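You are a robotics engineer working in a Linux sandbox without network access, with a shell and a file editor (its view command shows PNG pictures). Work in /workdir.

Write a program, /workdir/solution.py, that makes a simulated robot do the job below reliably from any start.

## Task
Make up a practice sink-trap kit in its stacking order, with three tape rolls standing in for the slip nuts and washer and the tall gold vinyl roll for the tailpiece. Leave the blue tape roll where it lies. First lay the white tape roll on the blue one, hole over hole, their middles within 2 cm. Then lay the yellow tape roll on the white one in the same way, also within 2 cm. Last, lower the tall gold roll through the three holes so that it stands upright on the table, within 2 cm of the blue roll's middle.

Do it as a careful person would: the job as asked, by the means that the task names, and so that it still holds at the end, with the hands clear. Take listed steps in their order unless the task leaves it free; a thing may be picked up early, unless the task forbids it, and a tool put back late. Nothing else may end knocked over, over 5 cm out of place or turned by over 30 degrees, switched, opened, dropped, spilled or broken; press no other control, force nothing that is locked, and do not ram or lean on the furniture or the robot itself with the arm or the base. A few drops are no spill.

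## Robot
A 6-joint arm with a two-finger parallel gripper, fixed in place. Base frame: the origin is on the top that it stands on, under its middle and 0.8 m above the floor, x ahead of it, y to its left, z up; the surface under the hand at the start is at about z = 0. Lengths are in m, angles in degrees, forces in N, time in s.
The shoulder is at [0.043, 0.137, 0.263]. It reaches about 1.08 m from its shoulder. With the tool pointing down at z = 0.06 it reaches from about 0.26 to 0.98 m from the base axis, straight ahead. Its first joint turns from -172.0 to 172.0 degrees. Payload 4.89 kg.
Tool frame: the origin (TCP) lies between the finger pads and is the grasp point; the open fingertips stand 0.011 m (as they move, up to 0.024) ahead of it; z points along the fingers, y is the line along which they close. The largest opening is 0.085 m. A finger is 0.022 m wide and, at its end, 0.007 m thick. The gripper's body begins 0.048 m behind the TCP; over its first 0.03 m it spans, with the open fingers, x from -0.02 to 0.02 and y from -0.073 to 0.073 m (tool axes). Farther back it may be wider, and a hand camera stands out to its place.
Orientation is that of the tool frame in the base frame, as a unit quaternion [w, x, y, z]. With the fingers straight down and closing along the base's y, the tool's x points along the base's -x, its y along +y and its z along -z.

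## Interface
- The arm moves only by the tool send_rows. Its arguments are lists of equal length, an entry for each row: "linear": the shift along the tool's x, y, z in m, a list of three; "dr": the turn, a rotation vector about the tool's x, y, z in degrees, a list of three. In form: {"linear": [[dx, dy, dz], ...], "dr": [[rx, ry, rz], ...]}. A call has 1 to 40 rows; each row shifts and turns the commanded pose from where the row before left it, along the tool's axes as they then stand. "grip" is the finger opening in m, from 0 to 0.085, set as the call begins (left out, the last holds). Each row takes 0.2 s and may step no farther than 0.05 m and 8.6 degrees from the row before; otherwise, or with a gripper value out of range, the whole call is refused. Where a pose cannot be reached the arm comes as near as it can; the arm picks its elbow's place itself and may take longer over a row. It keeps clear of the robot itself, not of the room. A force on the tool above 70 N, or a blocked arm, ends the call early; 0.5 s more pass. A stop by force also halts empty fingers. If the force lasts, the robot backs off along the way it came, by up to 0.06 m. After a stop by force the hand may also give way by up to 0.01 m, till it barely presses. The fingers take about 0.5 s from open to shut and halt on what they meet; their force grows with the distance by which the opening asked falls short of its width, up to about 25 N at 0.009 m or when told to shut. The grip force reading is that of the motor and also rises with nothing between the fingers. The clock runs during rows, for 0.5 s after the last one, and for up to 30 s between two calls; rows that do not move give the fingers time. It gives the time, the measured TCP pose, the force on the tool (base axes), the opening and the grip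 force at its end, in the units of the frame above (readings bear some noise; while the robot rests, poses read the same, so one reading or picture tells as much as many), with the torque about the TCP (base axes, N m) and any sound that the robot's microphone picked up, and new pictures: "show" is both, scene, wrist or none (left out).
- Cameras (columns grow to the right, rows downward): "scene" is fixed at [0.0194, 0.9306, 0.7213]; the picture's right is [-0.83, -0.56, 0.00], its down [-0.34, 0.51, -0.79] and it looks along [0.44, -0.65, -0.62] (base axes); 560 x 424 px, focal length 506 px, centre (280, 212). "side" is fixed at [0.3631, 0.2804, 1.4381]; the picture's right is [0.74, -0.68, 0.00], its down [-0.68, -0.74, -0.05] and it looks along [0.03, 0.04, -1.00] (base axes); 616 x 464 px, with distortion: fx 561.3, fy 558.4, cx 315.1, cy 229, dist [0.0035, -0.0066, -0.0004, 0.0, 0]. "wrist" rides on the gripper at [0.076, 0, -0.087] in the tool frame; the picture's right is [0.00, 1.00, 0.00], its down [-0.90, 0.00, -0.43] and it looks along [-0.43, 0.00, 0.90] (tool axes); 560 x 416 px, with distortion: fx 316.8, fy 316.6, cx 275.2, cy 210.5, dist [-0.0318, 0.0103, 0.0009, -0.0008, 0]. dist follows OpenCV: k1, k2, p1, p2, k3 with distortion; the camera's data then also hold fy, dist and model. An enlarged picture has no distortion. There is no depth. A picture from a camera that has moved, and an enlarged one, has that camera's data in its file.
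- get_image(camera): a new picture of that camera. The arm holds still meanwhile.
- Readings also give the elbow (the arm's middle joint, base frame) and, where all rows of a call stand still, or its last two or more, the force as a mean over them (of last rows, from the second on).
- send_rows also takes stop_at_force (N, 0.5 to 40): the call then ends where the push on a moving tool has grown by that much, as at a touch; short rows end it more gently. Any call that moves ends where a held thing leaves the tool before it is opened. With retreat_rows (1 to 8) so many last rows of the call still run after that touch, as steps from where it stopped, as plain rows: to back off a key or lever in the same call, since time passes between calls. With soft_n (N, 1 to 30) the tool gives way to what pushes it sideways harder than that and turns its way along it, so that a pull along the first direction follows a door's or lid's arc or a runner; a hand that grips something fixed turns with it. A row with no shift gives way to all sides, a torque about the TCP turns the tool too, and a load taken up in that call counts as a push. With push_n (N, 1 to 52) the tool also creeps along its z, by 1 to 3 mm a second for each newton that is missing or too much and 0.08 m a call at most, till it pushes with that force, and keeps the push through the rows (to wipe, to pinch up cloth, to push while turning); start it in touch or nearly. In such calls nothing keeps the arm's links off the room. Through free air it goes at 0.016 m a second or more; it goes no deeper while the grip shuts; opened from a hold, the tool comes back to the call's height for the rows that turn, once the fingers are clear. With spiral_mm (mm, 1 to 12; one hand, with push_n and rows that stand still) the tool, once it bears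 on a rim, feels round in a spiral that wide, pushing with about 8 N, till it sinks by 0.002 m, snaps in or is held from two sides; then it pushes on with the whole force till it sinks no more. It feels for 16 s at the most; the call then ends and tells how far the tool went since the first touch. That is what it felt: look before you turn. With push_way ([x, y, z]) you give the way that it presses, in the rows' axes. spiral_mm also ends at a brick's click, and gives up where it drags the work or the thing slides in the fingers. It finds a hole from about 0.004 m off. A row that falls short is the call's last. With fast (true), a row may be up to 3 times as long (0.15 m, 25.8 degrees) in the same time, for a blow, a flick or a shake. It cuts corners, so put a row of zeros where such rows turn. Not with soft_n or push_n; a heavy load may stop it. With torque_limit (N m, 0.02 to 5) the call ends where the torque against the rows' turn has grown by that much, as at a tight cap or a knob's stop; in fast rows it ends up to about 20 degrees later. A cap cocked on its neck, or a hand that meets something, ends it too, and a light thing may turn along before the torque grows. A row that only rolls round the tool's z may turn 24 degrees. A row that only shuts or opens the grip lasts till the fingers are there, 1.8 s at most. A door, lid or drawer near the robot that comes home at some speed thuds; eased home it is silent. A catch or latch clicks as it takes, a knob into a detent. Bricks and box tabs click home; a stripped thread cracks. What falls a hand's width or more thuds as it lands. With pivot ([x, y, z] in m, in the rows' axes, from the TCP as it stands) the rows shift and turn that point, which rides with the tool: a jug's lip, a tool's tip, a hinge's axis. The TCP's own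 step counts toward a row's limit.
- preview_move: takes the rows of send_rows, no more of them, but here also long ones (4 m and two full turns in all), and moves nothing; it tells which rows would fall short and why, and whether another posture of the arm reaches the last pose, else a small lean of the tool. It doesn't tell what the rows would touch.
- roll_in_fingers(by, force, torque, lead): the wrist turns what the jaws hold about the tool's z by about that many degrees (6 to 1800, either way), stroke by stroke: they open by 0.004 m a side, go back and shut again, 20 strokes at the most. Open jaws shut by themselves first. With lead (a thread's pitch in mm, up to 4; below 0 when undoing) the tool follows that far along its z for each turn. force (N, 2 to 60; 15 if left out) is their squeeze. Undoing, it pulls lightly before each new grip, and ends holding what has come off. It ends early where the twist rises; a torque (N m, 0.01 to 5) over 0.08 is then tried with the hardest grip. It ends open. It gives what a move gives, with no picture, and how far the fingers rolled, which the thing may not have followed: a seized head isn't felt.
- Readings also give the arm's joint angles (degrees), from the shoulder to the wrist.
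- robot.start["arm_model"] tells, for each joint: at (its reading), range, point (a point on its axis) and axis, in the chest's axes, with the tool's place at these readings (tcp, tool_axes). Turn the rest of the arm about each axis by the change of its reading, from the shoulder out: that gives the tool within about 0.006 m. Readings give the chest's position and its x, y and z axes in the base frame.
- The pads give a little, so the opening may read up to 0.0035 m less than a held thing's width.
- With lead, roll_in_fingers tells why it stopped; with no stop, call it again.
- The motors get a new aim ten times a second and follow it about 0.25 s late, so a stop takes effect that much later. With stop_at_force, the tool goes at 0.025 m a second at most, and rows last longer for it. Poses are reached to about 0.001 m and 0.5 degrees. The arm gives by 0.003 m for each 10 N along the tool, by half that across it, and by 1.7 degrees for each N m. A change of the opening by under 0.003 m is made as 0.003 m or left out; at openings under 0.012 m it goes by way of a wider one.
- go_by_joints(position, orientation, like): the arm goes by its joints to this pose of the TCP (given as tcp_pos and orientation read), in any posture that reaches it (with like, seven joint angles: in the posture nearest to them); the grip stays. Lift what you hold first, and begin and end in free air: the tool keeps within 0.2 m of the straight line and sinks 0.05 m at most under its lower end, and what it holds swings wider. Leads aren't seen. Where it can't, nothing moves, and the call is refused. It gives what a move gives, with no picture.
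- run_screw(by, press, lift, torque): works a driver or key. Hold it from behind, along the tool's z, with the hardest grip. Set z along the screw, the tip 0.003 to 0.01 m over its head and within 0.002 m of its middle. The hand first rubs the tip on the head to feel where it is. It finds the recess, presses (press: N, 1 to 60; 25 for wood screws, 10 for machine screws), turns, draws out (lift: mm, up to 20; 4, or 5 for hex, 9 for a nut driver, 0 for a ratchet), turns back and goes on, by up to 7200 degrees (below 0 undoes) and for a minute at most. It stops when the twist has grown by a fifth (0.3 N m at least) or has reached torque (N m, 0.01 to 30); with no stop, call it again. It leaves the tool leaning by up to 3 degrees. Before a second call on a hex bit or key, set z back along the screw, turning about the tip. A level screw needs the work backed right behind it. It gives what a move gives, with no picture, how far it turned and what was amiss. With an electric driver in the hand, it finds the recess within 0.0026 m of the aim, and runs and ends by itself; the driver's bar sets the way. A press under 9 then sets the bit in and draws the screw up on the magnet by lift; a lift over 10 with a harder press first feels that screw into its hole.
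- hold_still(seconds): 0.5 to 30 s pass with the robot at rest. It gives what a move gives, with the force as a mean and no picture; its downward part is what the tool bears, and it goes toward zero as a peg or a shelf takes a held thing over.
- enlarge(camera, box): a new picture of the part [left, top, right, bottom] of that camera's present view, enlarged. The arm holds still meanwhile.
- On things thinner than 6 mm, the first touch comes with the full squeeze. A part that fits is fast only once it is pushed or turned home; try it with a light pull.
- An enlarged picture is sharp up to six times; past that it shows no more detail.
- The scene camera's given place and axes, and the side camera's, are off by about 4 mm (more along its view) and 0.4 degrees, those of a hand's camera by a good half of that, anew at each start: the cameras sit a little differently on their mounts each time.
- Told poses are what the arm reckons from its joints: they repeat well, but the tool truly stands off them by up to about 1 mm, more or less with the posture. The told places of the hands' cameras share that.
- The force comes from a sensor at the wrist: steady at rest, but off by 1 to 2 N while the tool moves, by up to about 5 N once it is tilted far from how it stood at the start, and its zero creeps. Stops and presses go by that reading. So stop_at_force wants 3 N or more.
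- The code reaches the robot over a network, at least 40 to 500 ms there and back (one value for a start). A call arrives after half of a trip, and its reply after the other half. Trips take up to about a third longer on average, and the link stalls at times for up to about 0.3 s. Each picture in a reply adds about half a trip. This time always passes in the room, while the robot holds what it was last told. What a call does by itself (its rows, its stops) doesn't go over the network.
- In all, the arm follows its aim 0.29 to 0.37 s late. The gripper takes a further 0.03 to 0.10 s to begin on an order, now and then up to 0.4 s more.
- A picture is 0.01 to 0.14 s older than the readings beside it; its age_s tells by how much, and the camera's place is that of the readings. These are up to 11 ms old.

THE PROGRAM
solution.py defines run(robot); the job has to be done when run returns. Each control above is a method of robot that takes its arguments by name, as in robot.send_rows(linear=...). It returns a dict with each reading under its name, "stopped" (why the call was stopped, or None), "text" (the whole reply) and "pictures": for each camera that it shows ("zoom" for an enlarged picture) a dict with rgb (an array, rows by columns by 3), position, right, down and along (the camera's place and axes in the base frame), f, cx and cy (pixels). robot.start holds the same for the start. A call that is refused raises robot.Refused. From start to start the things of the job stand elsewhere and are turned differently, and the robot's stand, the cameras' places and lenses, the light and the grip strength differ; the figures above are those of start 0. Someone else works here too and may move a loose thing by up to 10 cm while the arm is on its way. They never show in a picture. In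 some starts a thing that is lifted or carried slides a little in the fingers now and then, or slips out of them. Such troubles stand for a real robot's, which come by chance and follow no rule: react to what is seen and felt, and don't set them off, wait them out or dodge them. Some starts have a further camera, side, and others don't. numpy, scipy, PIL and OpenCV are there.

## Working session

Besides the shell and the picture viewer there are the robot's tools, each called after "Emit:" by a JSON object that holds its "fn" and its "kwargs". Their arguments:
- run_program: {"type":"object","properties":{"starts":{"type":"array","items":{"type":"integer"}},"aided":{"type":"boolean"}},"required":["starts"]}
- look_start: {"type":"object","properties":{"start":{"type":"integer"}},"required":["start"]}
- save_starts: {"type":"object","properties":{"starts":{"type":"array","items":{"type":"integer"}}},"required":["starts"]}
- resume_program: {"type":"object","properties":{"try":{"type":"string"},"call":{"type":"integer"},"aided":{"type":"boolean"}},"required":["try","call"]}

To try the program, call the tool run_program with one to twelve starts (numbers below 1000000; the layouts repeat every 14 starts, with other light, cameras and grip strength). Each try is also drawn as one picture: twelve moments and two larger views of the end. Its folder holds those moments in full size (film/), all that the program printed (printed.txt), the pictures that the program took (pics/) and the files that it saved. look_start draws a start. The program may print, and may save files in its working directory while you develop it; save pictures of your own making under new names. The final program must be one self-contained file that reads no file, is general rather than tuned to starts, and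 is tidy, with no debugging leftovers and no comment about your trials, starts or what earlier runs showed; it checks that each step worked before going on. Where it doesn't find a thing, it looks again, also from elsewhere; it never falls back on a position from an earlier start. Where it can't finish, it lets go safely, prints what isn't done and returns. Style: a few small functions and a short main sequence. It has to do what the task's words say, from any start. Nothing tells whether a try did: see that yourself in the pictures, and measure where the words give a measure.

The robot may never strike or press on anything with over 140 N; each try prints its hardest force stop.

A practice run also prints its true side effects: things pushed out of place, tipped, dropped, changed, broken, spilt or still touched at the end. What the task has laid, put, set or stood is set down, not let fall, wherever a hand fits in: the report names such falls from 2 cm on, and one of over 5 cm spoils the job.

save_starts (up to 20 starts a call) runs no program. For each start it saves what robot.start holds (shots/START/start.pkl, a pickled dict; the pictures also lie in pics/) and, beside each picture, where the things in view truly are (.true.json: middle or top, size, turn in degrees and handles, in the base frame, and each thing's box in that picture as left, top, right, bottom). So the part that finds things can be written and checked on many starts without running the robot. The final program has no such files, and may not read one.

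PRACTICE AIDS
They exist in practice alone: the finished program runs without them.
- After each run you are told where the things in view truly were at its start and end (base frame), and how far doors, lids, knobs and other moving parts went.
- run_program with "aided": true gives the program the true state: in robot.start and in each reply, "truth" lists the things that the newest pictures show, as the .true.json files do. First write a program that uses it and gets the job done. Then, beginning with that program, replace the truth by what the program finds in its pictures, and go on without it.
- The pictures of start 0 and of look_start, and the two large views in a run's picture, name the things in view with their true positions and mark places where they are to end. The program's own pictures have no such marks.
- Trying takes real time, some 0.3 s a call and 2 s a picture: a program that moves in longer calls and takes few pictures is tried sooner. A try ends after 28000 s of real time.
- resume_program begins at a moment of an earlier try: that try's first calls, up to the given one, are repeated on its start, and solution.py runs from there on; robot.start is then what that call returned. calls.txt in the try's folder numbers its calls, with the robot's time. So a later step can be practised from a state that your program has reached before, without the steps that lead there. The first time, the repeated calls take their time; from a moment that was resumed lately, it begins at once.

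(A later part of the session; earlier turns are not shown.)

View /workdir/tmp/a.png

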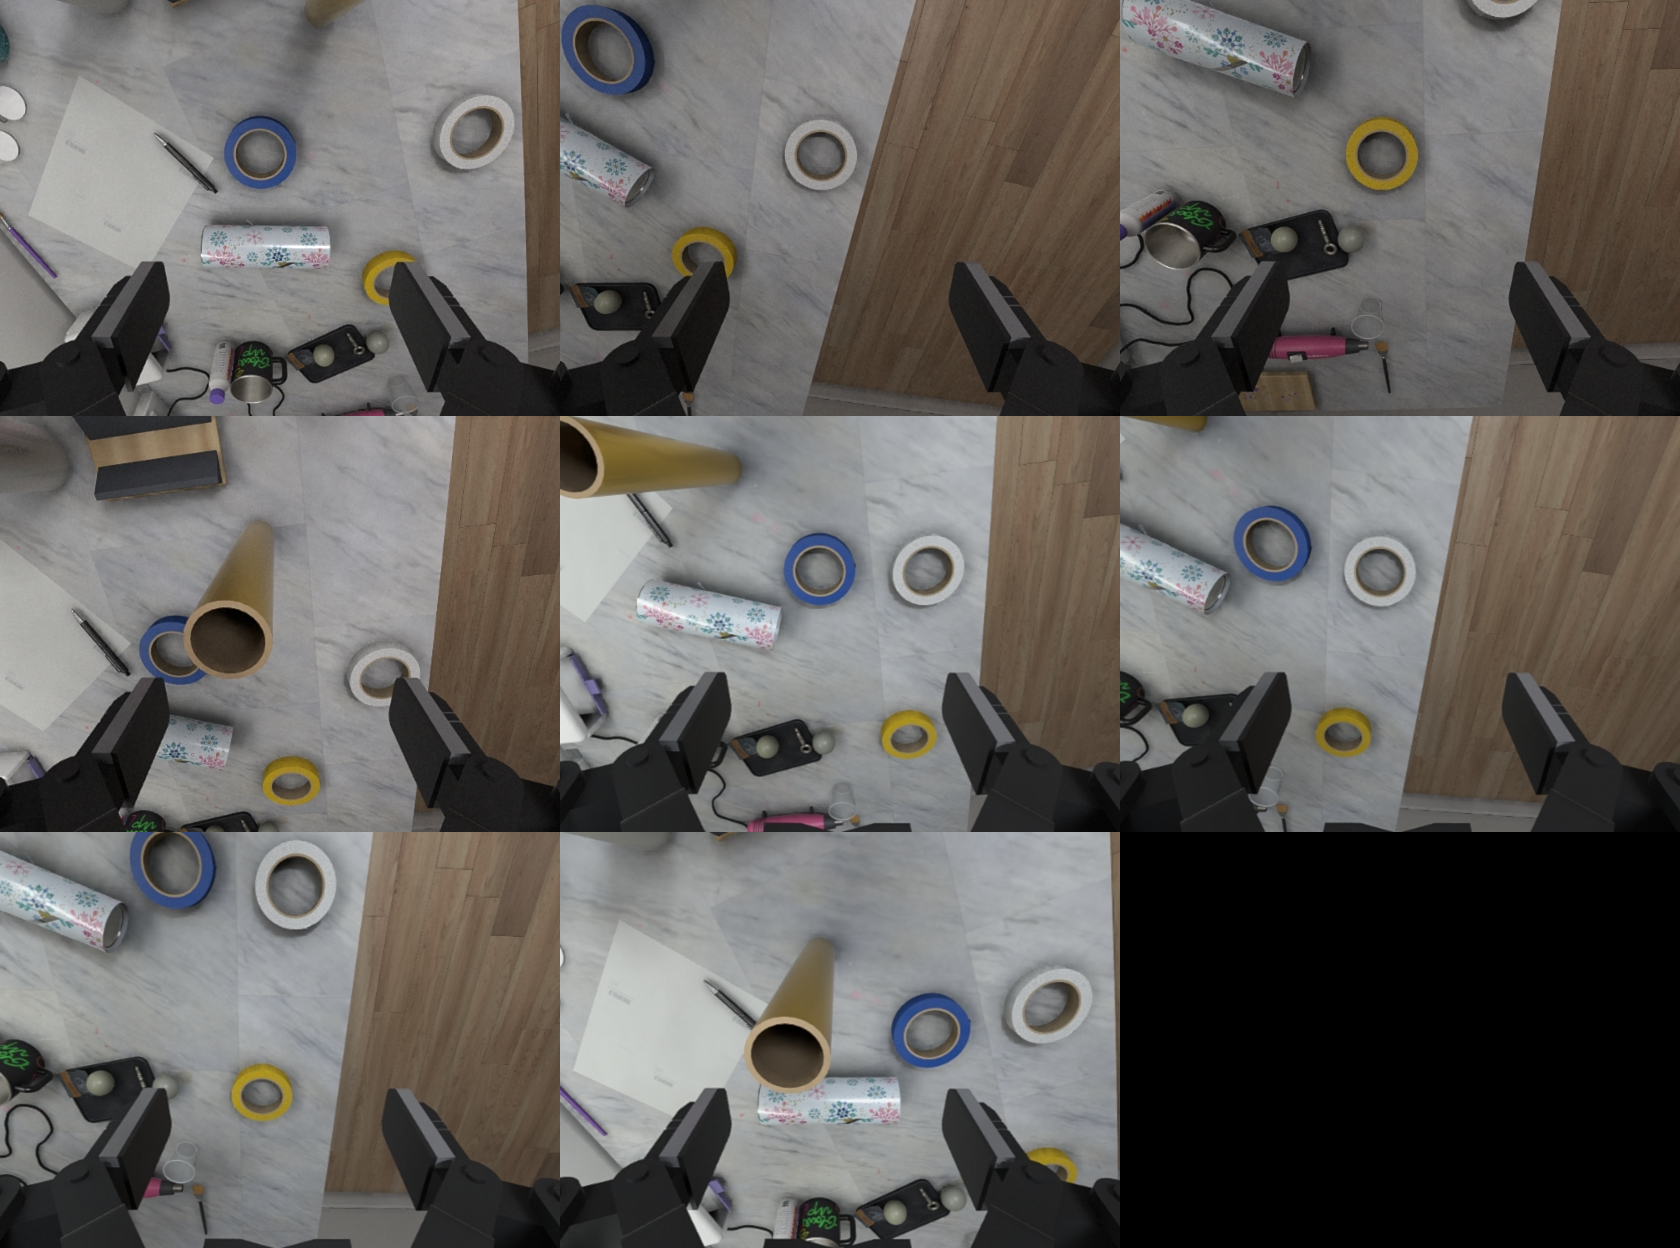

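Emit:
{"fn": "run_program", "kwargs": {"starts": [2,3,4,5,6,7,8,9,10,11,12,13], "aided": true}}

```text
start 2: the program ran to its end; ended at 22 s after 9 calls; force stops 0; side effects: none; picture: runs/004_start2/film.png
truly, at the start (base frame, m): masking tape middle [0.418, 0.499, 0.013], turned -159.0 degrees; masking tape middle [0.49, 0.267, 0.013], turned -135.0 degrees; masking tape middle [0.758, 0.682, 0.013], turned -91.0 degrees; vinyl roll middle [0.573, 0.122, 0.153], turned -119.0 degrees; craft table top [0.728, 0.262, 0.0], turned -135.0 degrees; blank tumbler middle [0.474, -0.085, 0.103], turned -135.0 degrees; cured tumbler middle [0.612, -0.23, 0.103], turned -135.0 degrees; sanding block middle [0.456, -0.194, 0.015], turned -45.0 degrees; mixing cup middle [0.414, -0.265, 0.031], turned -135.0 degrees; vinyl wad middle [0.337, -0.102, 0.01], turned -135.0 degrees; tumbler cradle middle [0.371, 0.025, 0.021], turned -135.0 degrees; scrap dish middle [0.329, -0.11, 0.015], turned -135.0 degrees; vinyl wad middle [0.319, -0.12, 0.011], turned -135.0 degrees; mixing cup middle [0.463, -0.322, 0.031], turned -135.0 degrees; stir stick middle [0.569, -0.293, 0.003], turned -47.0 degrees; key ring blank middle [0.696, -0.189, 0.002], turned -105.0 degrees
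truly, at the end (base frame, m): masking tape middle [0.418, 0.499, 0.013], turned -159.0 degrees; masking tape middle [0.49, 0.267, 0.013], turned -135.0 degrees; masking tape middle [0.758, 0.682, 0.013], turned -91.0 degrees; vinyl roll middle [0.573, 0.122, 0.153], turned -119.0 degrees; craft table top [0.728, 0.262, 0.0], turned -135.0 degrees; weeding pen middle [0.668, 0.089, 0.007], turned -24.0 degrees; blank tumbler middle [0.474, -0.085, 0.103], turned -135.0 degrees; snowflake tumbler middle [0.743, 0.266, 0.037], turned -156.0 degrees; vinyl overhang middle [0.702, 0.36, 0.036], its own corners [[0.7, 0.364, 0.0], [0.7, 0.364, 0.0], [0.704, 0.355, 0.0], [0.704, 0.355, 0.0]], 39% lying open; tumbler cradle middle [0.371, 0.025, 0.021], turned -135.0 degrees; vinyl sheet middle [0.762, -0.006, 0.0], its own corners [[0.642, 0.13, 0.0], [0.606, -0.096, 0.0], [0.881, -0.141, 0.0], [0.918, 0.085, 0.0]], 100% lying open
<class 'list'> [{'name': 'masking tape', 'centre': [0.418, 0.499, 0.013], 'size': [0.112, 0.112, 0.025], 'yaw': -159.0, 'tilt': 0, 'foot_top_z': [0.0, 0.025]}, {'name': 'masking tape', 'centre': [0.49, 0.267, 0.013], 'size': [0.112, 0.112, 0.025], 'yaw': -135.0, 'tilt': 0, 'foot_top_z': [0.0, 0.025]}]
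[ 0.5081 -0.0958  0.42  ] [0.5076, -0.0956, 0.4195] None 2.0 [-29.1, -7.3, 0.0, 100.6, 93.4, 90.0, -29.1]
[0.4522 0.2141 0.42  ] [0.4522, 0.2145, 0.4206] None 5.0 [11.2, -8.8, 0.0, 101.8, 93.0, 90.0, -20.6]
[0.4258 0.2566 0.42  ] [0.426, 0.256, 0.4198] None 6.8 [17.5, -8.8, 0.0, 102.0, 93.1, 90.0, -14.3]
[0.4033 0.4357 0.42  ] [0.4026, 0.4354, 0.42] None 9.2 [37.7, 6.3, 0.0, 87.0, 93.2, 89.9, -16.8]
[0.3627 0.4648 0.42  ] [0.3629, 0.4644, 0.42] None 11.1 [43.0, 6.2, 0.0, 87.4, 93.9, 90.3, -11.4]
[0.6354 0.5272 0.42  ] [0.6356, 0.5266, 0.419] None 14.0 [32.6, 42.3, 0.0, 35.4, 77.6, 90.2, -11.5]
[0.6004 0.563  0.42  ] [0.6006, 0.5629, 0.4202] None 15.8 [36.2, 42.4, 0.0, 34.9, 77.2, 89.7, -8.0]
[0.5788 0.0977 0.36  ] [0.581, 0.0973, 0.3597] None 19.7 [-4.0, 4.0, 0.0, 98.6, 102.8, 90.1, -17.5]
[0.5672 0.1463 0.36  ] [0.5672, 0.1471, 0.3608] None 21.5 [1.5, 3.7, 0.0, 98.8, 102.6, 90.1, -12.0]
time_s: 21.5
tcp_pos: [0.5672, 0.1471, 0.3608]
orientation: [0.001, -0.118, 0.993, -0.001]
force: [0.8, -0.8, 0.1]
mean force: [0.64, -0.17, -0.05]
torque: [0.12, 0.11, 0.01]
finger_gap: 0.0851
grip_force: 0.1
joint angles: [1.5, 3.7, 0.0, 98.8, 102.6, 90.1, -12.0]
elbow: [0.087, 0.008, 0.687]
joints allow a turn about the tool's z of: [180.0, -160.0]
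chest position: [0.0002, -0.0, 0.2629]
chest axes: [[1.0, 0.0, 0.0], [0.0, 1.0, 0.0], [0.0, 0.0, 1.0]]
{'stopped': None, 'time_s': 21.5, 'tcp_pos': [0.5672, 0.1471, 0.3608], 'orientation': [0.001, -0.118, 0.993, -0.001], 'force': [0.8, -0.8, 0.1], 'mean force': [0.64, -0.17, -0.05], 'torque': [0.12, 0.11, 0.01], 'finger_gap': 0.0851, 'grip_force': 0.1, 'joint angles': [1.5, 3.7, 0.0, 98.8, 102.6, 90.1, -12.0], 'elbow': [0.087, 0.008, 0.687], "joints allow a turn about the tool's z of": [180.0, -160.0], 'chest position': [0.0002, -0.0, 0.2629], 'chest axes': [[1.0, 0.0, 0.0], [0.0, 1.0, 0.0], [0.0, 0.0, 1.0]]}

start 3: the program ran to its end; ended at 17 s after 9 calls; force stops 0; side effects: none; picture: runs/004_start3/film.png
truly, at the start (base frame, m): masking tape middle [0.106, 0.622, 0.013], turned -54.0 degrees; masking tape middle [0.138, 0.403, 0.013], turned -90.0 degrees; masking tape middle [0.141, 0.819, 0.013], turned 173.0 degrees; vinyl roll middle [0.307, 0.485, 0.153], turned -140.0 degrees; craft table top [0.33, 0.65, 0.0], turned -90.0 degrees; vinyl overhang middle [0.242, 0.701, 0.036], its own corners [[0.238, 0.702, 0.0], [0.238, 0.702, 0.0], [0.247, 0.699, 0.0], [0.247, 0.699, 0.0]], 39% lying open; snowflake tumbler middle [0.338, 0.663, 0.037], turned -112.0 degrees; long vinyl strip middle [0.303, 0.649, 0.012], its own corners [[0.344, 0.62, 0.027], [0.25, 0.685, 0.002], [0.254, 0.689, 0.001], [0.345, 0.621, 0.021]], 100% lying open; tumbler cradle middle [0.245, 0.23, 0.021], turned -90.0 degrees; weeding pen button middle [0.384, 0.547, 0.006], slid to -0.0 (shut 0.0, open 0.005); weeding pen middle [0.41, 0.485, 0.007], turned 21.0 degrees
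truly, at the end (base frame, m): masking tape middle [0.106, 0.622, 0.013], turned -54.0 degrees; masking tape middle [0.138, 0.403, 0.013], turned -90.0 degrees; masking tape middle [0.141, 0.819, 0.013], turned 173.0 degrees; vinyl roll middle [0.307, 0.485, 0.153], turned -140.0 degrees; craft table top [0.33, 0.65, 0.0], turned -90.0 degrees; snowflake tumbler middle [0.338, 0.663, 0.037], turned -112.0 degrees; weeding pen middle [0.41, 0.485, 0.007], turned 21.0 degrees; vinyl overhang middle [0.242, 0.701, 0.036], its own corners [[0.238, 0.702, 0.0], [0.238, 0.702, 0.0], [0.247, 0.699, 0.0], [0.247, 0.699, 0.0]], 39% lying open; blank tumbler middle [0.395, 0.225, 0.103], turned -90.0 degrees; tumbler cradle middle [0.245, 0.23, 0.021], turned -90.0 degrees; vinyl sheet middle [0.543, 0.484, 0.0], its own corners [[0.363, 0.496, 0.0], [0.497, 0.31, 0.0], [0.723, 0.473, 0.0], [0.589, 0.659, 0.0]], 100% lying open
truly, parts that move: weeding pen button slides from 0 (shut) to 5 (open) mm: -0 at the start, -0 to -0 on the way, -0 at the end
<class 'list'> [{'name': 'masking tape', 'centre': [0.106, 0.622, 0.013], 'size': [0.112, 0.112, 0.025], 'yaw': -54.0, 'tilt': 0, 'foot_top_z': [0.0, 0.025]}, {'name': 'masking tape', 'centre': [0.138, 0.403, 0.013], 'size': [0.112, 0.112, 0.025], 'yaw': -90.0, 'tilt': 0, 'foot_top_z': [0.0, 0.025]}]
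[0.1156 0.4663 0.42  ] [0.1151, 0.4663, 0.4201] None 1.5 [66.7, -5.6, 0.0, 99.1, 93.5, 90.0, 66.7]
[0.1511 0.3393 0.42  ] [0.1368, 0.3924, 0.4199] None 3.9 [59.3, -15.8, 0.0, 107.2, 91.6, 90.0, 13.1]
[0.1021 0.3488 0.42  ] [0.1368, 0.3926, 0.4199] None 4.8 [59.3, -15.8, 0.0, 107.2, 91.6, 90.0, 13.2]
[0.1265 0.5603 0.42  ] [0.1263, 0.5602, 0.42] None 7.2 [69.6, 7.8, 0.0, 85.3, 92.8, 90.2, -16.2]
[0.0766 0.564  0.42  ] [0.076, 0.5637, 0.4198] None 8.7 [74.5, 7.6, 0.0, 85.6, 93.2, 89.7, -11.3]
[0.16   0.7568 0.42  ] [0.1603, 0.7565, 0.4209] None 11.1 [72.4, 38.3, 0.0, 42.1, 80.8, 90.3, -11.8]
[0.1102 0.7618 0.42  ] [0.1103, 0.7624, 0.4209] None 12.6 [76.1, 38.8, 0.0, 41.1, 79.8, 90.0, -8.1]
[0.3293 0.4737 0.36  ] [0.3294, 0.4739, 0.3585] None 15.8 [46.0, 6.1, 0.0, 96.3, 102.4, 89.7, -17.1]
[0.2847 0.4963 0.36  ] [0.2848, 0.4959, 0.3603] None 17.3 [51.4, 6.1, 0.0, 96.1, 102.1, 90.2, -11.7]
time_s: 17.3
tcp_pos: [0.2848, 0.4959, 0.3603]
orientation: [0.0, -0.523, 0.852, -0.001]
force: [-0.2, 0.2, 0.3]
mean force: [-0.43, 0.45, 0.24]
torque: [-0.02, -0.03, 0.01]
finger_gap: 0.0853
grip_force: 0.0
joint angles: [51.4, 6.1, 0.0, 96.1, 102.1, 90.2, -11.7]
elbow: [0.0829, 0.0401, 0.6861]
joints allow a turn about the tool's z of: [180.0, -160.0]
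chest position: [0.0, -0.0, 0.2632]
chest axes: [[1.0, 0.0, 0.0], [0.0, 1.0, 0.0], [0.0, 0.0, 1.0]]
{'stopped': None, 'time_s': 17.3, 'tcp_pos': [0.2848, 0.4959, 0.3603], 'orientation': [0.0, -0.523, 0.852, -0.001], 'force': [-0.2, 0.2, 0.3], 'mean force': [-0.43, 0.45, 0.24], 'torque': [-0.02, -0.03, 0.01], 'finger_gap': 0.0853, 'grip_force': 0.0, 'joint angles': [51.4, 6.1, 0.0, 96.1, 102.1, 90.2, -11.7], 'elbow': [0.0829, 0.0401, 0.6861], "joints allow a turn about the tool's z of": [180.0, -160.0], 'chest position': [0.0, -0.0, 0.2632], 'chest axes': [[1.0, 0.0, 0.0], [0.0, 1.0, 0.0], [0.0, 0.0, 1.0]]}

start 4: the program ran to its end; ended at 22 s after 9 calls; force stops 0; side effects: none; picture: runs/004_start4/film.png
truly, at the start (base frame, m): masking tape middle [0.411, 0.436, 0.013], turned 118.0 degrees; masking tape middle [0.494, 0.087, 0.013], turned -135.0 degrees; masking tape middle [0.649, 0.629, 0.013], turned 40.0 degrees; vinyl roll middle [0.564, 0.236, 0.153], turned -136.0 degrees; craft table top [0.728, 0.262, 0.0], turned -135.0 degrees; tumbler cradle middle [0.371, 0.025, 0.021], turned -135.0 degrees; vinyl squeegee middle [0.24, -0.029, 0.006], turned -127.0 degrees; vinyl overhang middle [0.702, 0.36, 0.036], its own corners [[0.7, 0.364, 0.0], [0.7, 0.364, 0.0], [0.704, 0.355, 0.0], [0.704, 0.355, 0.0]], 39% lying open; blank tumbler middle [0.474, -0.085, 0.103], turned -135.0 degrees
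truly, at the end (base frame, m): masking tape middle [0.411, 0.436, 0.013], turned 118.0 degrees; masking tape middle [0.494, 0.087, 0.013], turned -135.0 degrees; masking tape middle [0.649, 0.629, 0.013], turned 40.0 degrees; vinyl roll middle [0.564, 0.236, 0.153], turned -136.0 degrees; vinyl overhang middle [0.702, 0.36, 0.036], its own corners [[0.7, 0.364, 0.0], [0.7, 0.364, 0.0], [0.704, 0.355, 0.0], [0.704, 0.355, 0.0]], 39% lying open; snowflake tumbler middle [0.743, 0.266, 0.037], turned -156.0 degrees; weeding pen button middle [0.693, 0.151, 0.006], slid to -0.0 (shut 0.0, open 0.005); weeding pen middle [0.668, 0.089, 0.007], turned -24.0 degrees
truly, parts that move: weeding pen button slides from 0 (shut) to 5 (open) mm: -0 at the start, -0 to -0 on the way, -0 at the end
<class 'list'> [{'name': 'masking tape', 'centre': [0.411, 0.436, 0.013], 'size': [0.112, 0.112, 0.025], 'yaw': 118.0, 'tilt': 0, 'foot_top_z': [0.0, 0.025]}, {'name': 'masking tape', 'centre': [0.494, 0.087, 0.013], 'size': [0.112, 0.112, 0.025], 'yaw': -135.0, 'tilt': 0, 'foot_top_z': [0.0, 0.025]}]
[0.3502 0.2826 0.42  ] [0.3501, 0.2825, 0.4199] None 2.0 [25.0, -14.8, 0.0, 106.5, 91.5, 90.1, 25.1]
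[0.4401 0.0507 0.42  ] [0.4406, 0.0504, 0.4196] None 4.8 [-12.9, -18.1, 0.0, 108.9, 90.8, 89.9, -24.3]
[0.4303 0.0997 0.42  ] [0.4309, 0.0999, 0.4194] None 6.6 [-5.4, -18.2, 0.0, 108.9, 90.9, 90.0, -16.8]
[0.3928 0.3736 0.42  ] [0.3918, 0.374, 0.4217] None 9.5 [32.7, -1.2, 0.0, 94.7, 93.3, 89.8, -18.6]
[0.3539 0.4049 0.42  ] [0.354, 0.4046, 0.4195] None 11.3 [38.4, -1.2, 0.0, 95.0, 93.7, 90.0, -12.9]
[0.6114 0.5523 0.42  ] [0.6119, 0.5513, 0.4213] None 14.4 [35.1, 42.2, 0.0, 35.3, 77.6, 90.1, -11.5]
[0.5749 0.5864 0.42  ] [0.5745, 0.5864, 0.4206] None 16.3 [38.9, 42.2, 0.0, 35.4, 77.7, 90.0, -8.2]
[0.5746 0.2134 0.36  ] [0.5736, 0.2134, 0.3594] None 19.8 [8.5, 7.6, 0.0, 94.6, 102.2, 89.8, -16.5]
[0.5534 0.2586 0.36  ] [0.5534, 0.2581, 0.36] None 21.6 [13.8, 7.8, 0.0, 94.3, 102.1, 90.3, -11.1]
time_s: 21.6
tcp_pos: [0.5534, 0.2581, 0.36]
orientation: [0.0, -0.216, 0.976, -0.002]
force: [0.2, -0.5, 0.1]
mean force: [0.11, 0.03, 0.1]
torque: [0.09, 0.0, 0.0]
finger_gap: 0.0853
grip_force: 0.0
joint angles: [13.8, 7.8, 0.0, 94.3, 102.1, 90.3, -11.1]
elbow: [0.1137, 0.021, 0.684]
joints allow a turn about the tool's z of: [180.0, -160.0]
chest position: [0.0001, 0.0001, 0.2629]
chest axes: [[1.0, 0.0, 0.0], [0.0, 1.0, 0.0], [0.0, 0.0, 1.0]]
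{'stopped': None, 'time_s': 21.6, 'tcp_pos': [0.5534, 0.2581, 0.36], 'orientation': [0.0, -0.216, 0.976, -0.002], 'force': [0.2, -0.5, 0.1], 'mean force': [0.11, 0.03, 0.1], 'torque': [0.09, 0.0, 0.0], 'finger_gap': 0.0853, 'grip_force': 0.0, 'joint angles': [13.8, 7.8, 0.0, 94.3, 102.1, 90.3, -11.1], 'elbow': [0.1137, 0.021, 0.684], "joints allow a turn about the tool's z of": [180.0, -160.0], 'chest position': [0.0001, 0.0001, 0.2629], 'chest axes': [[1.0, 0.0, 0.0], [0.0, 1.0, 0.0], [0.0, 0.0, 1.0]]}

start 5: the program ran to its end; ended at 22 s after 9 calls; force stops 0; side effects: none; picture: runs/004_start5/film.png
truly, at the start (base frame, m): masking tape middle [0.119, 0.782, 0.013], turned -28.0 degrees; masking tape middle [0.15, 0.448, 0.013], turned -90.0 degrees; masking tape middle [0.329, 0.867, 0.013], turned 78.0 degrees; vinyl roll middle [0.281, 0.503, 0.153], turned -105.0 degrees; craft table top [0.33, 0.7, 0.0], turned -90.0 degrees
truly, at the end (base frame, m): masking tape middle [0.119, 0.782, 0.013], turned -28.0 degrees; masking tape middle [0.15, 0.448, 0.013], turned -90.0 degrees; masking tape middle [0.329, 0.867, 0.013], turned 78.0 degrees; vinyl roll middle [0.281, 0.503, 0.153], turned -105.0 degrees; craft table top [0.33, 0.7, 0.0], turned -90.0 degrees; weeding pen middle [0.409, 0.535, 0.007], turned 21.0 degrees; snowflake tumbler middle [0.338, 0.713, 0.037], turned -111.0 degrees; blank tumbler middle [0.395, 0.275, 0.103], turned -90.0 degrees; vinyl overhang middle [0.242, 0.751, 0.036], its own corners [[0.237, 0.752, 0.0], [0.237, 0.752, 0.0], [0.246, 0.749, 0.0], [0.246, 0.749, 0.0]], 39% lying open; tumbler cradle middle [0.245, 0.28, 0.021], turned -90.0 degrees
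truly, parts that move: weeding pen button slides from 0 (shut) to 5 (open) mm: -0 at the start, -0 to -0 on the way, -0 at the end
<class 'list'> [{'name': 'masking tape', 'centre': [0.119, 0.782, 0.013], 'size': [0.112, 0.112, 0.025], 'yaw': -28.0, 'tilt': 0, 'foot_top_z': [0.0, 0.025]}, {'name': 'masking tape', 'centre': [0.15, 0.448, 0.013], 'size': [0.112, 0.112, 0.025], 'yaw': -90.0, 'tilt': 0, 'foot_top_z': [0.0, 0.025]}]
[-0.1776  0.4878  0.42  ] [-0.1775, 0.4879, 0.4205] None 2.0 [101.7, 4.7, 0.0, 88.8, 93.5, 90.0, 101.7]
[0.1627 0.3843 0.42  ] [0.1327, 0.3927, 0.4206] None 5.4 [59.9, -15.7, 0.0, 107.0, 91.2, 90.0, -11.9]
[0.1137 0.3941 0.42  ] [0.1326, 0.3929, 0.4206] None 6.7 [60.0, -15.7, 0.0, 107.0, 91.2, 90.0, -11.8]
[0.1394 0.7203 0.42  ] [0.1398, 0.7198, 0.4208] None 10.0 [73.0, 31.3, 0.0, 53.3, 84.7, 89.9, -12.6]
[0.0896 0.7241 0.42  ] [0.0892, 0.7245, 0.4197] None 12.0 [77.0, 31.5, 0.0, 53.3, 84.8, 89.9, -8.6]
[0.315  0.7376 0.42  ] [0.3153, 0.7386, 0.4213] None 14.7 [61.2, 42.6, 0.0, 34.4, 77.1, 90.4, -11.8]
[0.2673 0.7524 0.42  ] [0.2671, 0.7528, 0.42] None 16.6 [64.7, 42.3, 0.0, 35.2, 77.6, 89.9, -8.3]
[0.3039 0.4929 0.36  ] [0.3033, 0.4927, 0.3601] None 19.5 [49.6, 6.5, 0.0, 95.8, 102.6, 89.9, -16.4]
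[0.2581 0.5131 0.36  ] [0.2577, 0.5128, 0.3597] None 21.4 [54.8, 6.8, 0.0, 95.4, 102.0, 90.0, -11.7]
time_s: 21.4
tcp_pos: [0.2577, 0.5128, 0.3597]
orientation: [-0.002, -0.548, 0.837, 0.0]
force: [-0.1, 0.4, -0.1]
mean force: [-0.43, 0.38, -0.11]
torque: [-0.03, -0.02, 0.0]
finger_gap: 0.0852
grip_force: 0.1
joint angles: [54.8, 6.8, 0.0, 95.4, 102.0, 90.0, -11.7]
elbow: [0.083, 0.0451, 0.6849]
joints allow a turn about the tool's z of: [180.0, -160.0]
chest position: [0.0001, -0.0001, 0.263]
chest axes: [[1.0, 0.0, 0.0], [0.0, 1.0, 0.0], [0.0, 0.0, 1.0]]
{'stopped': None, 'time_s': 21.4, 'tcp_pos': [0.2577, 0.5128, 0.3597], 'orientation': [-0.002, -0.548, 0.837, 0.0], 'force': [-0.1, 0.4, -0.1], 'mean force': [-0.43, 0.38, -0.11], 'torque': [-0.03, -0.02, 0.0], 'finger_gap': 0.0852, 'grip_force': 0.1, 'joint angles': [54.8, 6.8, 0.0, 95.4, 102.0, 90.0, -11.7], 'elbow': [0.083, 0.0451, 0.6849], "joints allow a turn about the tool's z of": [180.0, -160.0], 'chest position': [0.0001, -0.0001, 0.263], 'chest axes': [[1.0, 0.0, 0.0], [0.0, 1.0, 0.0], [0.0, 0.0, 1.0]]}

start 6: the program ran to its end; ended at 22 s after 9 calls; force stops 0; side effects: none; picture: runs/004_start6/film.png
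truly, at the start (base frame, m): masking tape middle [0.074, 0.652, 0.013], turned 5.0 degrees; masking tape middle [0.143, 0.431, 0.013], turned -90.0 degrees; masking tape middle [0.092, 0.911, 0.013], turned 176.0 degrees; vinyl roll middle [0.296, 0.473, 0.153], turned -9.0 degrees; vinyl overhang middle [0.242, 0.751, 0.036], its own corners [[0.238, 0.752, 0.0], [0.238, 0.752, 0.0], [0.247, 0.749, 0.0], [0.247, 0.749, 0.0]], 39% lying open; snowflake tumbler middle [0.338, 0.713, 0.037], turned -112.0 degrees; long vinyl strip middle [0.303, 0.699, 0.012], its own corners [[0.344, 0.67, 0.027], [0.25, 0.735, 0.002], [0.254, 0.739, 0.001], [0.345, 0.671, 0.021]], 100% lying open
truly, at the end (base frame, m): masking tape middle [0.074, 0.652, 0.013], turned 5.0 degrees; masking tape middle [0.143, 0.431, 0.013], turned -90.0 degrees; masking tape middle [0.092, 0.911, 0.013], turned 176.0 degrees; vinyl roll middle [0.296, 0.473, 0.153], turned -9.0 degrees; craft table top [0.33, 0.7, 0.0], turned -90.0 degrees; blank tumbler middle [0.395, 0.275, 0.103], turned -90.0 degrees; weeding pen middle [0.41, 0.535, 0.007], turned 21.0 degrees; tumbler cradle middle [0.245, 0.28, 0.021], turned -90.0 degrees; snowflake tumbler middle [0.338, 0.713, 0.037], turned -112.0 degrees; long vinyl strip middle [0.303, 0.699, 0.012], its own corners [[0.344, 0.67, 0.027], [0.25, 0.735, 0.002], [0.254, 0.739, 0.001], [0.345, 0.671, 0.021]], 100% lying open; vinyl overhang middle [0.242, 0.751, 0.036], its own corners [[0.238, 0.752, 0.0], [0.238, 0.752, 0.0], [0.247, 0.749, 0.0], [0.247, 0.749, 0.0]], 39% lying open
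<class 'list'> [{'name': 'masking tape', 'centre': [0.074, 0.652, 0.013], 'size': [0.112, 0.112, 0.025], 'yaw': 5.0, 'tilt': 0, 'foot_top_z': [0.0, 0.025]}, {'name': 'masking tape', 'centre': [0.143, 0.431, 0.013], 'size': [0.112, 0.112, 0.025], 'yaw': -90.0, 'tilt': 0, 'foot_top_z': [0.0, 0.025]}]
[-0.0009  0.6283  0.42  ] [-0.0013, 0.628, 0.4201] None 2.1 [83.3, 17.0, 0.0, 74.0, 91.1, 90.0, 83.3]
[0.1562 0.3674 0.42  ] [0.1417, 0.3907, 0.4199] None 5.5 [58.6, -15.8, 0.0, 107.3, 91.6, 90.1, -13.1]
[0.1071 0.3768 0.42  ] [0.1416, 0.3908, 0.4199] None 6.9 [58.7, -15.8, 0.0, 107.3, 91.5, 90.1, -13.1]
[0.0977 0.5915 0.42  ] [0.0977, 0.5918, 0.4196] None 9.6 [73.2, 11.8, 0.0, 80.6, 92.2, 89.8, -15.8]
[0.0477 0.5926 0.42  ] [0.0471, 0.5928, 0.4204] None 11.6 [78.3, 11.6, 0.0, 81.0, 92.8, 90.3, -10.3]
[0.1124 0.7786 0.42  ] [0.1126, 0.7782, 0.4193] None 14.2 [76.2, 42.2, 0.0, 35.6, 77.7, 89.8, -12.0]
[0.0624 0.7804 0.42  ] [0.0621, 0.7808, 0.4201] None 16.1 [79.9, 42.3, 0.0, 35.1, 77.5, 89.8, -8.3]
[0.3184 0.4618 0.36  ] [0.3171, 0.461, 0.3608] None 19.9 [46.1, 3.7, 0.0, 98.7, 102.4, 89.8, -17.1]
[0.2736 0.4842 0.36  ] [0.2736, 0.4835, 0.36] None 21.8 [51.6, 3.8, 0.0, 98.8, 102.8, 90.3, -12.1]
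time_s: 21.8
tcp_pos: [0.2736, 0.4835, 0.36]
orientation: [0.003, -0.528, 0.849, -0.001]
force: [0.3, 0.3, -0.2]
mean force: [-0.26, 0.42, -0.13]
torque: [-0.02, 0.04, 0.01]
finger_gap: 0.0851
grip_force: 0.1
joint angles: [51.6, 3.8, 0.0, 98.8, 102.8, 90.3, -12.1]
elbow: [0.0721, 0.026, 0.6871]
joints allow a turn about the tool's z of: [180.0, -160.0]
chest position: [0.0001, 0.0001, 0.2629]
chest axes: [[1.0, 0.0, 0.0], [0.0, 1.0, 0.0], [0.0, 0.0, 1.0]]
{'stopped': None, 'time_s': 21.8, 'tcp_pos': [0.2736, 0.4835, 0.36], 'orientation': [0.003, -0.528, 0.849, -0.001], 'force': [0.3, 0.3, -0.2], 'mean force': [-0.26, 0.42, -0.13], 'torque': [-0.02, 0.04, 0.01], 'finger_gap': 0.0851, 'grip_force': 0.1, 'joint angles': [51.6, 3.8, 0.0, 98.8, 102.8, 90.3, -12.1], 'elbow': [0.0721, 0.026, 0.6871], "joints allow a turn about the tool's z of": [180.0, -160.0], 'chest position': [0.0001, 0.0001, 0.2629], 'chest axes': [[1.0, 0.0, 0.0], [0.0, 1.0, 0.0], [0.0, 0.0, 1.0]]}

start 7: the program ran to its end; ended at 22 s after 9 calls; force stops 0; side effects: none; picture: runs/004_start7/film.png
truly, at the start (base frame, m): masking tape middle [0.475, 0.535, 0.013], turned 123.0 degrees; masking tape middle [0.508, 0.224, 0.013], turned -135.0 degrees; masking tape middle [0.731, 0.563, 0.013], turned -104.0 degrees; vinyl roll middle [0.574, 0.317, 0.153], turned 172.0 degrees; craft table top [0.728, 0.262, 0.0], turned -135.0 degrees; tumbler cradle middle [0.371, 0.025, 0.021], turned -135.0 degrees; blank tumbler middle [0.474, -0.085, 0.103], turned -135.0 degrees; weeding pen middle [0.668, 0.089, 0.007], turned -24.0 degrees; vinyl squeegee middle [0.24, -0.029, 0.006], turned -127.0 degrees; weeding pen button middle [0.693, 0.151, 0.006], slid to -0.0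 (shut 0.0, open 0.005)
truly, at the end (base frame, m): masking tape middle [0.475, 0.535, 0.013], turned 123.0 degrees; masking tape middle [0.508, 0.224, 0.013], turned -135.0 degrees; masking tape middle [0.731, 0.563, 0.013], turned -104.0 degrees; vinyl roll middle [0.574, 0.317, 0.153], turned 172.0 degrees; craft table top [0.728, 0.262, 0.0], turned -135.0 degrees; vinyl overhang middle [0.702, 0.36, 0.036], its own corners [[0.7, 0.364, 0.0], [0.7, 0.364, 0.0], [0.704, 0.355, 0.0], [0.704, 0.355, 0.0]], 39% lying open; snowflake tumbler middle [0.743, 0.266, 0.037], turned -156.0 degrees; long vinyl strip middle [0.709, 0.28, 0.012], its own corners [[0.717, 0.231, 0.027], [0.697, 0.343, 0.002], [0.702, 0.343, 0.001], [0.719, 0.231, 0.021]], 100% lying open; weeding pen button middle [0.693, 0.151, 0.006], slid to -0.0 (shut 0.0, open 0.005); weeding pen middle [0.668, 0.089, 0.007], turned -24.0 degrees
truly, parts that move: weeding pen button slides from 0 (shut) to 5 (open) mm: -0 at the start, -0 to -0 on the way, -0 at the end
<class 'list'> [{'name': 'masking tape', 'centre': [0.475, 0.535, 0.013], 'size': [0.112, 0.112, 0.025], 'yaw': 123.0, 'tilt': 0, 'foot_top_z': [0.0, 0.025]}, {'name': 'masking tape', 'centre': [0.508, 0.224, 0.013], 'size': [0.112, 0.112, 0.025], 'yaw': -135.0, 'tilt': 0, 'foot_top_z': [0.0, 0.025]}]
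[0.4081 0.1987 0.42  ] [0.4078, 0.1988, 0.4201] None 1.7 [10.2, -15.6, 0.0, 107.1, 91.5, 90.0, 10.2]
[0.4655 0.1748 0.42  ] [0.4653, 0.1749, 0.4201] None 3.9 [5.6, -9.5, 0.0, 102.4, 92.7, 89.9, -21.0]
[0.4432 0.2195 0.42  ] [0.4434, 0.2197, 0.4201] None 6.0 [12.3, -9.4, 0.0, 102.3, 92.8, 90.2, -14.3]
[0.458  0.4723 0.42  ] [0.4574, 0.4725, 0.4202] None 9.0 [37.4, 15.0, 0.0, 76.6, 91.8, 89.9, -14.8]
[0.4185 0.5029 0.42  ] [0.4188, 0.502, 0.4202] None 11.1 [41.9, 15.0, 0.0, 76.7, 91.9, 90.0, -10.2]
[0.6736 0.4822 0.42  ] [0.6732, 0.4834, 0.4192] None 14.2 [28.4, 42.9, 0.0, 34.2, 76.7, 90.2, -11.9]
[0.6415 0.5205 0.42  ] [0.6418, 0.5205, 0.42] None 16.2 [31.9, 42.1, 0.0, 35.6, 77.9, 89.9, -8.4]
[0.5871 0.2957 0.36  ] [0.5864, 0.2962, 0.3599] None 19.1 [16.4, 13.9, 0.0, 87.0, 101.3, 89.7, -15.1]
[0.5609 0.3383 0.36  ] [0.5607, 0.3381, 0.3597] None 21.1 [21.3, 14.3, 0.0, 86.4, 100.5, 90.2, -10.1]
time_s: 21.1
tcp_pos: [0.5607, 0.3381, 0.3597]
orientation: [-0.002, -0.271, 0.963, -0.002]
force: [0.6, -0.2, -0.1]
mean force: [0.4, 0.32, 0.09]
torque: [0.02, 0.08, -0.02]
finger_gap: 0.0851
grip_force: 0.0
joint angles: [21.3, 14.3, 0.0, 86.4, 100.5, 90.2, -10.1]
elbow: [0.155, 0.0451, 0.6749]
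joints allow a turn about the tool's z of: [180.0, -160.0]
chest position: [-0.0, 0.0001, 0.2631]
chest axes: [[1.0, 0.0, 0.0], [0.0, 1.0, 0.0], [0.0, 0.0, 1.0]]
{'stopped': None, 'time_s': 21.1, 'tcp_pos': [0.5607, 0.3381, 0.3597], 'orientation': [-0.002, -0.271, 0.963, -0.002], 'force': [0.6, -0.2, -0.1], 'mean force': [0.4, 0.32, 0.09], 'torque': [0.02, 0.08, -0.02], 'finger_gap': 0.0851, 'grip_force': 0.0, 'joint angles': [21.3, 14.3, 0.0, 86.4, 100.5, 90.2, -10.1], 'elbow': [0.155, 0.0451, 0.6749], "joints allow a turn about the tool's z of": [180.0, -160.0], 'chest position': [-0.0, 0.0001, 0.2631], 'chest axes': [[1.0, 0.0, 0.0], [0.0, 1.0, 0.0], [0.0, 0.0, 1.0]]}

start 8: the program ran to its end; ended at 20 s after 9 calls; force stops 0; side effects: none; picture: runs/004_start8/film.png
truly, at the start (base frame, m): masking tape middle [0.579, 0.057, 0.013], turned 121.0 degrees; masking tape middle [0.346, 0.03, 0.013], turned -180.0 degrees; masking tape middle [0.976, -0.075, 0.013], turned 120.0 degrees; vinyl roll middle [0.463, -0.135, 0.153], turned -74.0 degrees; craft table top [0.7, -0.33, 0.0], turned -180.0 degrees
truly, at the end (base frame, m): masking tape middle [0.579, 0.057, 0.013], turned 121.0 degrees; masking tape middle [0.346, 0.03, 0.013], turned -180.0 degrees; masking tape middle [0.976, -0.075, 0.013], turned 120.0 degrees; vinyl roll middle [0.463, -0.135, 0.153], turned -74.0 degrees; craft table top [0.7, -0.33, 0.0], turned -180.0 degrees; tumbler cradle middle [0.28, -0.245, 0.021], turned -180.0 degrees; vinyl overhang middle [0.751, -0.242, 0.036], its own corners [[0.752, -0.237, 0.0], [0.752, -0.237, 0.0], [0.749, -0.246, 0.0], [0.749, -0.246, 0.0]], 39% lying open; blank tumbler middle [0.275, -0.395, 0.103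], turned -180.0 degrees
truly, parts that move: weeding pen button slides from 0 (shut) to 5 (open) mm: -0 at the start, -0 to -0 on the way, -0 at the end
<class 'list'> [{'name': 'masking tape', 'centre': [0.579, 0.057, 0.013], 'size': [0.112, 0.112, 0.025], 'yaw': 121.0, 'tilt': 0, 'foot_top_z': [0.0, 0.025]}, {'name': 'masking tape', 'centre': [0.346, 0.03, 0.013], 'size': [0.112, 0.112, 0.025], 'yaw': -180.0, 'tilt': 0, 'foot_top_z': [0.0, 0.025]}]
[0.4297 0.1868 0.42  ] [0.4293, 0.1867, 0.4199] None 1.6 [7.9, -13.6, 0.0, 105.7, 92.1, 90.0, 8.1]
[0.3908 0.0096 0.42  ] [0.3914, 0.0095, 0.4199] None 3.8 [-22.3, -26.5, 0.0, 113.9, 87.6, 89.9, -28.4]
[0.3856 0.0593 0.42  ] [0.3855, 0.0588, 0.4199] None 5.6 [-13.7, -26.2, 0.0, 113.5, 87.0, 90.0, -19.3]
[0.5221 0.0256 0.42  ] [0.5229, 0.0272, 0.4198] None 7.7 [-13.4, -6.4, 0.0, 99.9, 93.5, 90.1, -20.0]
[0.5166 0.0753 0.42  ] [0.5166, 0.0746, 0.4211] None 9.5 [-7.7, -6.5, 0.0, 99.7, 93.0, 89.7, -13.8]
[ 0.8354 -0.0886  0.42  ] [0.8352, -0.0876, 0.4201] None 12.6 [-16.3, 42.0, 0.0, 35.8, 78.1, 90.3, -11.8]
[ 0.8394 -0.0387  0.42  ] [0.8399, -0.0393, 0.4209] None 14.4 [-12.8, 42.5, 0.0, 34.8, 77.2, 89.9, -8.3]
[ 0.4551 -0.1587  0.36  ] [0.4543, -0.1554, 0.3601] None 17.9 [-39.8, -10.9, 0.0, 112.3, 101.1, 90.1, -20.9]
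[ 0.4709 -0.1113  0.36  ] [0.4708, -0.111, 0.3609] None 19.6 [-33.5, -11.1, 0.0, 112.6, 101.8, 90.0, -15.0]
time_s: 19.6
tcp_pos: [0.4708, -0.111, 0.3609]
orientation: [0.003, 0.161, 0.987, -0.001]
force: [0.1, -0.5, -0.1]
mean force: [0.12, -0.11, -0.02]
torque: [0.05, 0.0, 0.03]
finger_gap: 0.0851
grip_force: 0.1
joint angles: [-33.5, -11.1, 0.0, 112.6, 101.8, 90.0, -15.0]
elbow: [-0.0041, 0.0511, 0.68]
joints allow a turn about the tool's z of: [190.0, -160.0]
chest position: [-0.0, -0.0001, 0.263]
chest axes: [[1.0, 0.0, 0.0], [0.0, 1.0, 0.0], [0.0, 0.0, 1.0]]
{'stopped': None, 'time_s': 19.6, 'tcp_pos': [0.4708, -0.111, 0.3609], 'orientation': [0.003, 0.161, 0.987, -0.001], 'force': [0.1, -0.5, -0.1], 'mean force': [0.12, -0.11, -0.02], 'torque': [0.05, 0.0, 0.03], 'finger_gap': 0.0851, 'grip_force': 0.1, 'joint angles': [-33.5, -11.1, 0.0, 112.6, 101.8, 90.0, -15.0], 'elbow': [-0.0041, 0.0511, 0.68], "joints allow a turn about the tool's z of": [190.0, -160.0], 'chest position': [-0.0, -0.0001, 0.263], 'chest axes': [[1.0, 0.0, 0.0], [0.0, 1.0, 0.0], [0.0, 0.0, 1.0]]}

start 9: the program ran to its end; ended at 19 s after 9 calls; force stops 0; side effects: none; picture: runs/004_start9/film.png
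truly, at the start (base frame, m): masking tape middle [0.438, 0.474, 0.013], turned -179.0 degrees; masking tape middle [0.41, 0.232, 0.013], turned -135.0 degrees; masking tape middle [0.665, 0.642, 0.013], turned -17.0 degrees; vinyl roll middle [0.607, 0.206, 0.153], turned 122.0 degrees; craft table top [0.728, 0.262, 0.0], turned -135.0 degrees
truly, at the end (base frame, m): masking tape middle [0.438, 0.474, 0.013], turned -179.0 degrees; masking tape middle [0.41, 0.232, 0.013], turned -135.0 degrees; masking tape middle [0.665, 0.642, 0.013], turned -17.0 degrees; vinyl roll middle [0.607, 0.206, 0.153], turned 122.0 degrees; craft table top [0.728, 0.262, 0.0], turned -135.0 degrees; snowflake tumbler middle [0.743, 0.266, 0.037], turned -156.0 degrees; vinyl overhang middle [0.702, 0.36, 0.036], its own corners [[0.7, 0.364, 0.0], [0.7, 0.364, 0.0], [0.704, 0.355, 0.0], [0.704, 0.355, 0.0]], 39% lying open; weeding pen button middle [0.693, 0.151, 0.006], slid to -0.0 (shut 0.0, open 0.005); weeding pen middle [0.668, 0.089, 0.007], turned -24.0 degrees; blank tumbler middle [0.474, -0.085, 0.103], turned -135.0 degrees
truly, parts that move: weeding pen button slides from 0 (shut) to 5 (open) mm: -0 at the start, -0 to -0 on the way, -0 at the end
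<class 'list'> [{'name': 'masking tape', 'centre': [0.438, 0.474, 0.013], 'size': [0.112, 0.112, 0.025], 'yaw': -179.0, 'tilt': 0, 'foot_top_z': [0.0, 0.025]}, {'name': 'masking tape', 'centre': [0.41, 0.232, 0.013], 'size': [0.112, 0.112, 0.025], 'yaw': -135.0, 'tilt': 0, 'foot_top_z': [0.0, 0.025]}]
[0.42   0.4567 0.42  ] [0.4202, 0.4567, 0.4204] None 1.5 [38.4, 10.1, 0.0, 82.7, 92.7, 90.0, 38.4]
[0.3738 0.178  0.42  ] [0.3724, 0.1785, 0.4192] None 4.2 [7.8, -21.9, 0.0, 111.4, 89.6, 90.0, -25.5]
[0.3462 0.2197 0.42  ] [0.3463, 0.2194, 0.4199] None 5.8 [15.6, -21.5, 0.0, 110.9, 89.1, 90.0, -17.8]
[0.4201 0.4115 0.42  ] [0.4198, 0.4119, 0.4198] None 8.1 [34.8, 5.2, 0.0, 88.5, 93.9, 90.2, -16.6]
[0.381  0.4427 0.42  ] [0.381, 0.442, 0.4204] None 9.6 [39.7, 5.1, 0.0, 88.3, 93.5, 89.7, -12.1]
[0.6131 0.5505 0.42  ] [0.6134, 0.5501, 0.4187] None 12.2 [35.0, 42.6, 0.0, 34.8, 77.0, 90.2, -11.6]
[0.5767 0.5848 0.42  ] [0.577, 0.5848, 0.4198] None 13.7 [38.6, 42.2, 0.0, 35.4, 77.8, 90.0, -7.9]
[0.6158 0.1826 0.36  ] [0.6163, 0.1824, 0.3597] None 17.1 [4.9, 11.7, 0.0, 89.7, 101.2, 90.0, -15.7]
[0.5982 0.2294 0.36  ] [0.5975, 0.2292, 0.3602] None 18.6 [9.8, 11.5, 0.0, 89.7, 101.1, 89.9, -10.8]
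time_s: 18.6
tcp_pos: [0.5975, 0.2292, 0.3602]
orientation: [-0.001, -0.179, 0.984, 0.001]
force: [0.0, 0.2, 0.0]
mean force: [0.0, 0.37, -0.17]
torque: [-0.04, -0.01, -0.01]
finger_gap: 0.0853
grip_force: 0.0
joint angles: [9.8, 11.5, 0.0, 89.7, 101.1, 89.9, -10.8]
elbow: [0.1432, 0.0211, 0.679]
joints allow a turn about the tool's z of: [180.0, -160.0]
chest position: [-0.0001, -0.0001, 0.2629]
chest axes: [[1.0, 0.0, 0.0], [0.0, 1.0, 0.0], [0.0, 0.0, 1.0]]
{'stopped': None, 'time_s': 18.6, 'tcp_pos': [0.5975, 0.2292, 0.3602], 'orientation': [-0.001, -0.179, 0.984, 0.001], 'force': [0.0, 0.2, 0.0], 'mean force': [0.0, 0.37, -0.17], 'torque': [-0.04, -0.01, -0.01], 'finger_gap': 0.0853, 'grip_force': 0.0, 'joint angles': [9.8, 11.5, 0.0, 89.7, 101.1, 89.9, -10.8], 'elbow': [0.1432, 0.0211, 0.679], "joints allow a turn about the tool's z of": [180.0, -160.0], 'chest position': [-0.0001, -0.0001, 0.2629], 'chest axes': [[1.0, 0.0, 0.0], [0.0, 1.0, 0.0], [0.0, 0.0, 1.0]]}

start 10: the program ran to its end; ended at 23 s after 9 calls; force stops 0; side effects: none; picture: runs/004_start10/film.png
truly, at the start (base frame, m): masking tape middle [0.471, 0.506, 0.013], turned 157.0 degrees; masking tape middle [0.384, 0.258, 0.013], turned -135.0 degrees; masking tape middle [0.754, 0.681, 0.013], turned 109.0 degrees; vinyl roll middle [0.527, 0.314, 0.153], turned -99.0 degrees; craft table top [0.728, 0.262, 0.0], turned -135.0 degrees; blank tumbler middle [0.474, -0.085, 0.103], turned -135.0 degrees; cured tumbler middle [0.612, -0.23, 0.103], turned -135.0 degrees; sanding block middle [0.456, -0.194, 0.015], turned -45.0 degrees; tumbler cradle middle [0.371, 0.025, 0.021], turned -135.0 degrees; weeding pen middle [0.668, 0.089, 0.007], turned -24.0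 degrees; vinyl wad middle [0.337, -0.102, 0.01], turned -135.0 degrees; scrap dish middle [0.329, -0.11, 0.015], turned -135.0 degrees; key ring blank middle [0.696, -0.189, 0.002], turned -105.0 degrees; mixing cup middle [0.414, -0.265, 0.031], turned -135.0 degrees; alcohol spray trigger middle [0.655, -0.392, 0.18], turned to -0.0 degrees (shut 0.0, open 20.0); vinyl sheet middle [0.762, -0.006, 0.0], its own corners [[0.642, 0.13, 0.0], [0.606, -0.096, 0.0], [0.881, -0.141, 0.0], [0.918, 0.085, 0.0]], 100% lying open
truly, at the end (base frame, m): masking tape middle [0.471, 0.506, 0.013], turned 157.0 degrees; masking tape middle [0.384, 0.258, 0.013], turned -135.0 degrees; masking tape middle [0.754, 0.681, 0.013], turned 109.0 degrees; vinyl roll middle [0.527, 0.314, 0.153], turned -99.0 degrees; craft table top [0.728, 0.262, 0.0], turned -135.0 degrees; vinyl overhang middle [0.702, 0.36, 0.036], its own corners [[0.7, 0.364, 0.0], [0.7, 0.364, 0.0], [0.704, 0.355, 0.0], [0.704, 0.355, 0.0]], 39% lying open; snowflake tumbler middle [0.743, 0.266, 0.037], turned -156.0 degrees; long vinyl strip middle [0.709, 0.28, 0.012], its own corners [[0.717, 0.231, 0.027], [0.696, 0.343, 0.002], [0.702, 0.343, 0.001], [0.719, 0.231, 0.021]], 100% lying open; weeding pen button middle [0.693, 0.151, 0.006], slid to -0.0 (shut 0.0, open 0.005)
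truly, parts that move: alcohol spray trigger turns from 0 (shut) to 20 (open) degrees: -0 at the start, -0 to -0 on the way, -0 at the end; weeding pen button slides from 0 (shut) to 5 (open) mm: -0 at the start, -0 to -0 on the way, -0 at the end
<class 'list'> [{'name': 'masking tape', 'centre': [0.471, 0.506, 0.013], 'size': [0.112, 0.112, 0.025], 'yaw': 157.0, 'tilt': 0, 'foot_top_z': [0.0, 0.025]}, {'name': 'masking tape', 'centre': [0.384, 0.258, 0.013], 'size': [0.112, 0.112, 0.025], 'yaw': -135.0, 'tilt': 0, 'foot_top_z': [0.0, 0.025]}]
[ 0.5369 -0.0494  0.42  ] [0.5366, -0.0493, 0.42] None 1.9 [-22.1, -4.3, 0.0, 97.9, 93.7, 90.0, -22.3]
[0.3526 0.2011 0.42  ] [0.3533, 0.2017, 0.4213] None 5.1 [12.2, -22.4, 0.0, 111.3, 88.7, 89.7, -26.0]
[0.3215 0.2402 0.42  ] [0.3213, 0.24, 0.4199] None 7.1 [20.4, -22.6, 0.0, 111.6, 88.9, 90.0, -18.4]
[0.4526 0.4437 0.42  ] [0.4527, 0.4436, 0.4195] None 10.1 [35.5, 11.6, 0.0, 81.1, 92.8, 90.2, -15.3]
[0.4138 0.4752 0.42  ] [0.4141, 0.4748, 0.4203] None 12.2 [40.1, 11.7, 0.0, 80.8, 92.2, 89.8, -10.7]
[0.6342 0.5285 0.42  ] [0.6333, 0.5288, 0.4204] None 15.0 [32.8, 42.3, 0.0, 35.2, 77.4, 90.0, -11.7]
[0.5992 0.5641 0.42  ] [0.6002, 0.5644, 0.4205] None 17.1 [36.4, 42.6, 0.0, 34.7, 77.2, 90.0, -8.1]
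[0.5409 0.2933 0.36  ] [0.5403, 0.2931, 0.3588] None 20.3 [17.6, 8.6, 0.0, 93.5, 102.0, 90.0, -16.3]
[0.5131 0.3347 0.36  ] [0.5137, 0.335, 0.3606] None 22.3 [22.7, 8.7, 0.0, 93.1, 101.7, 90.0, -11.3]
time_s: 22.3
tcp_pos: [0.5137, 0.335, 0.3606]
orientation: [-0.001, -0.292, 0.956, 0.0]
force: [0.7, -0.5, 0.0]
mean force: [0.23, -0.07, 0.01]
torque: [0.08, 0.12, -0.01]
finger_gap: 0.0852
grip_force: 0.0
joint angles: [22.7, 8.7, 0.0, 93.1, 101.7, 90.0, -11.3]
elbow: [0.1169, 0.031, 0.6829]
joints allow a turn about the tool's z of: [180.0, -160.0]
chest position: [0.0001, -0.0002, 0.263]
chest axes: [[1.0, 0.0, 0.0], [0.0, 1.0, 0.0], [0.0, 0.0, 1.0]]
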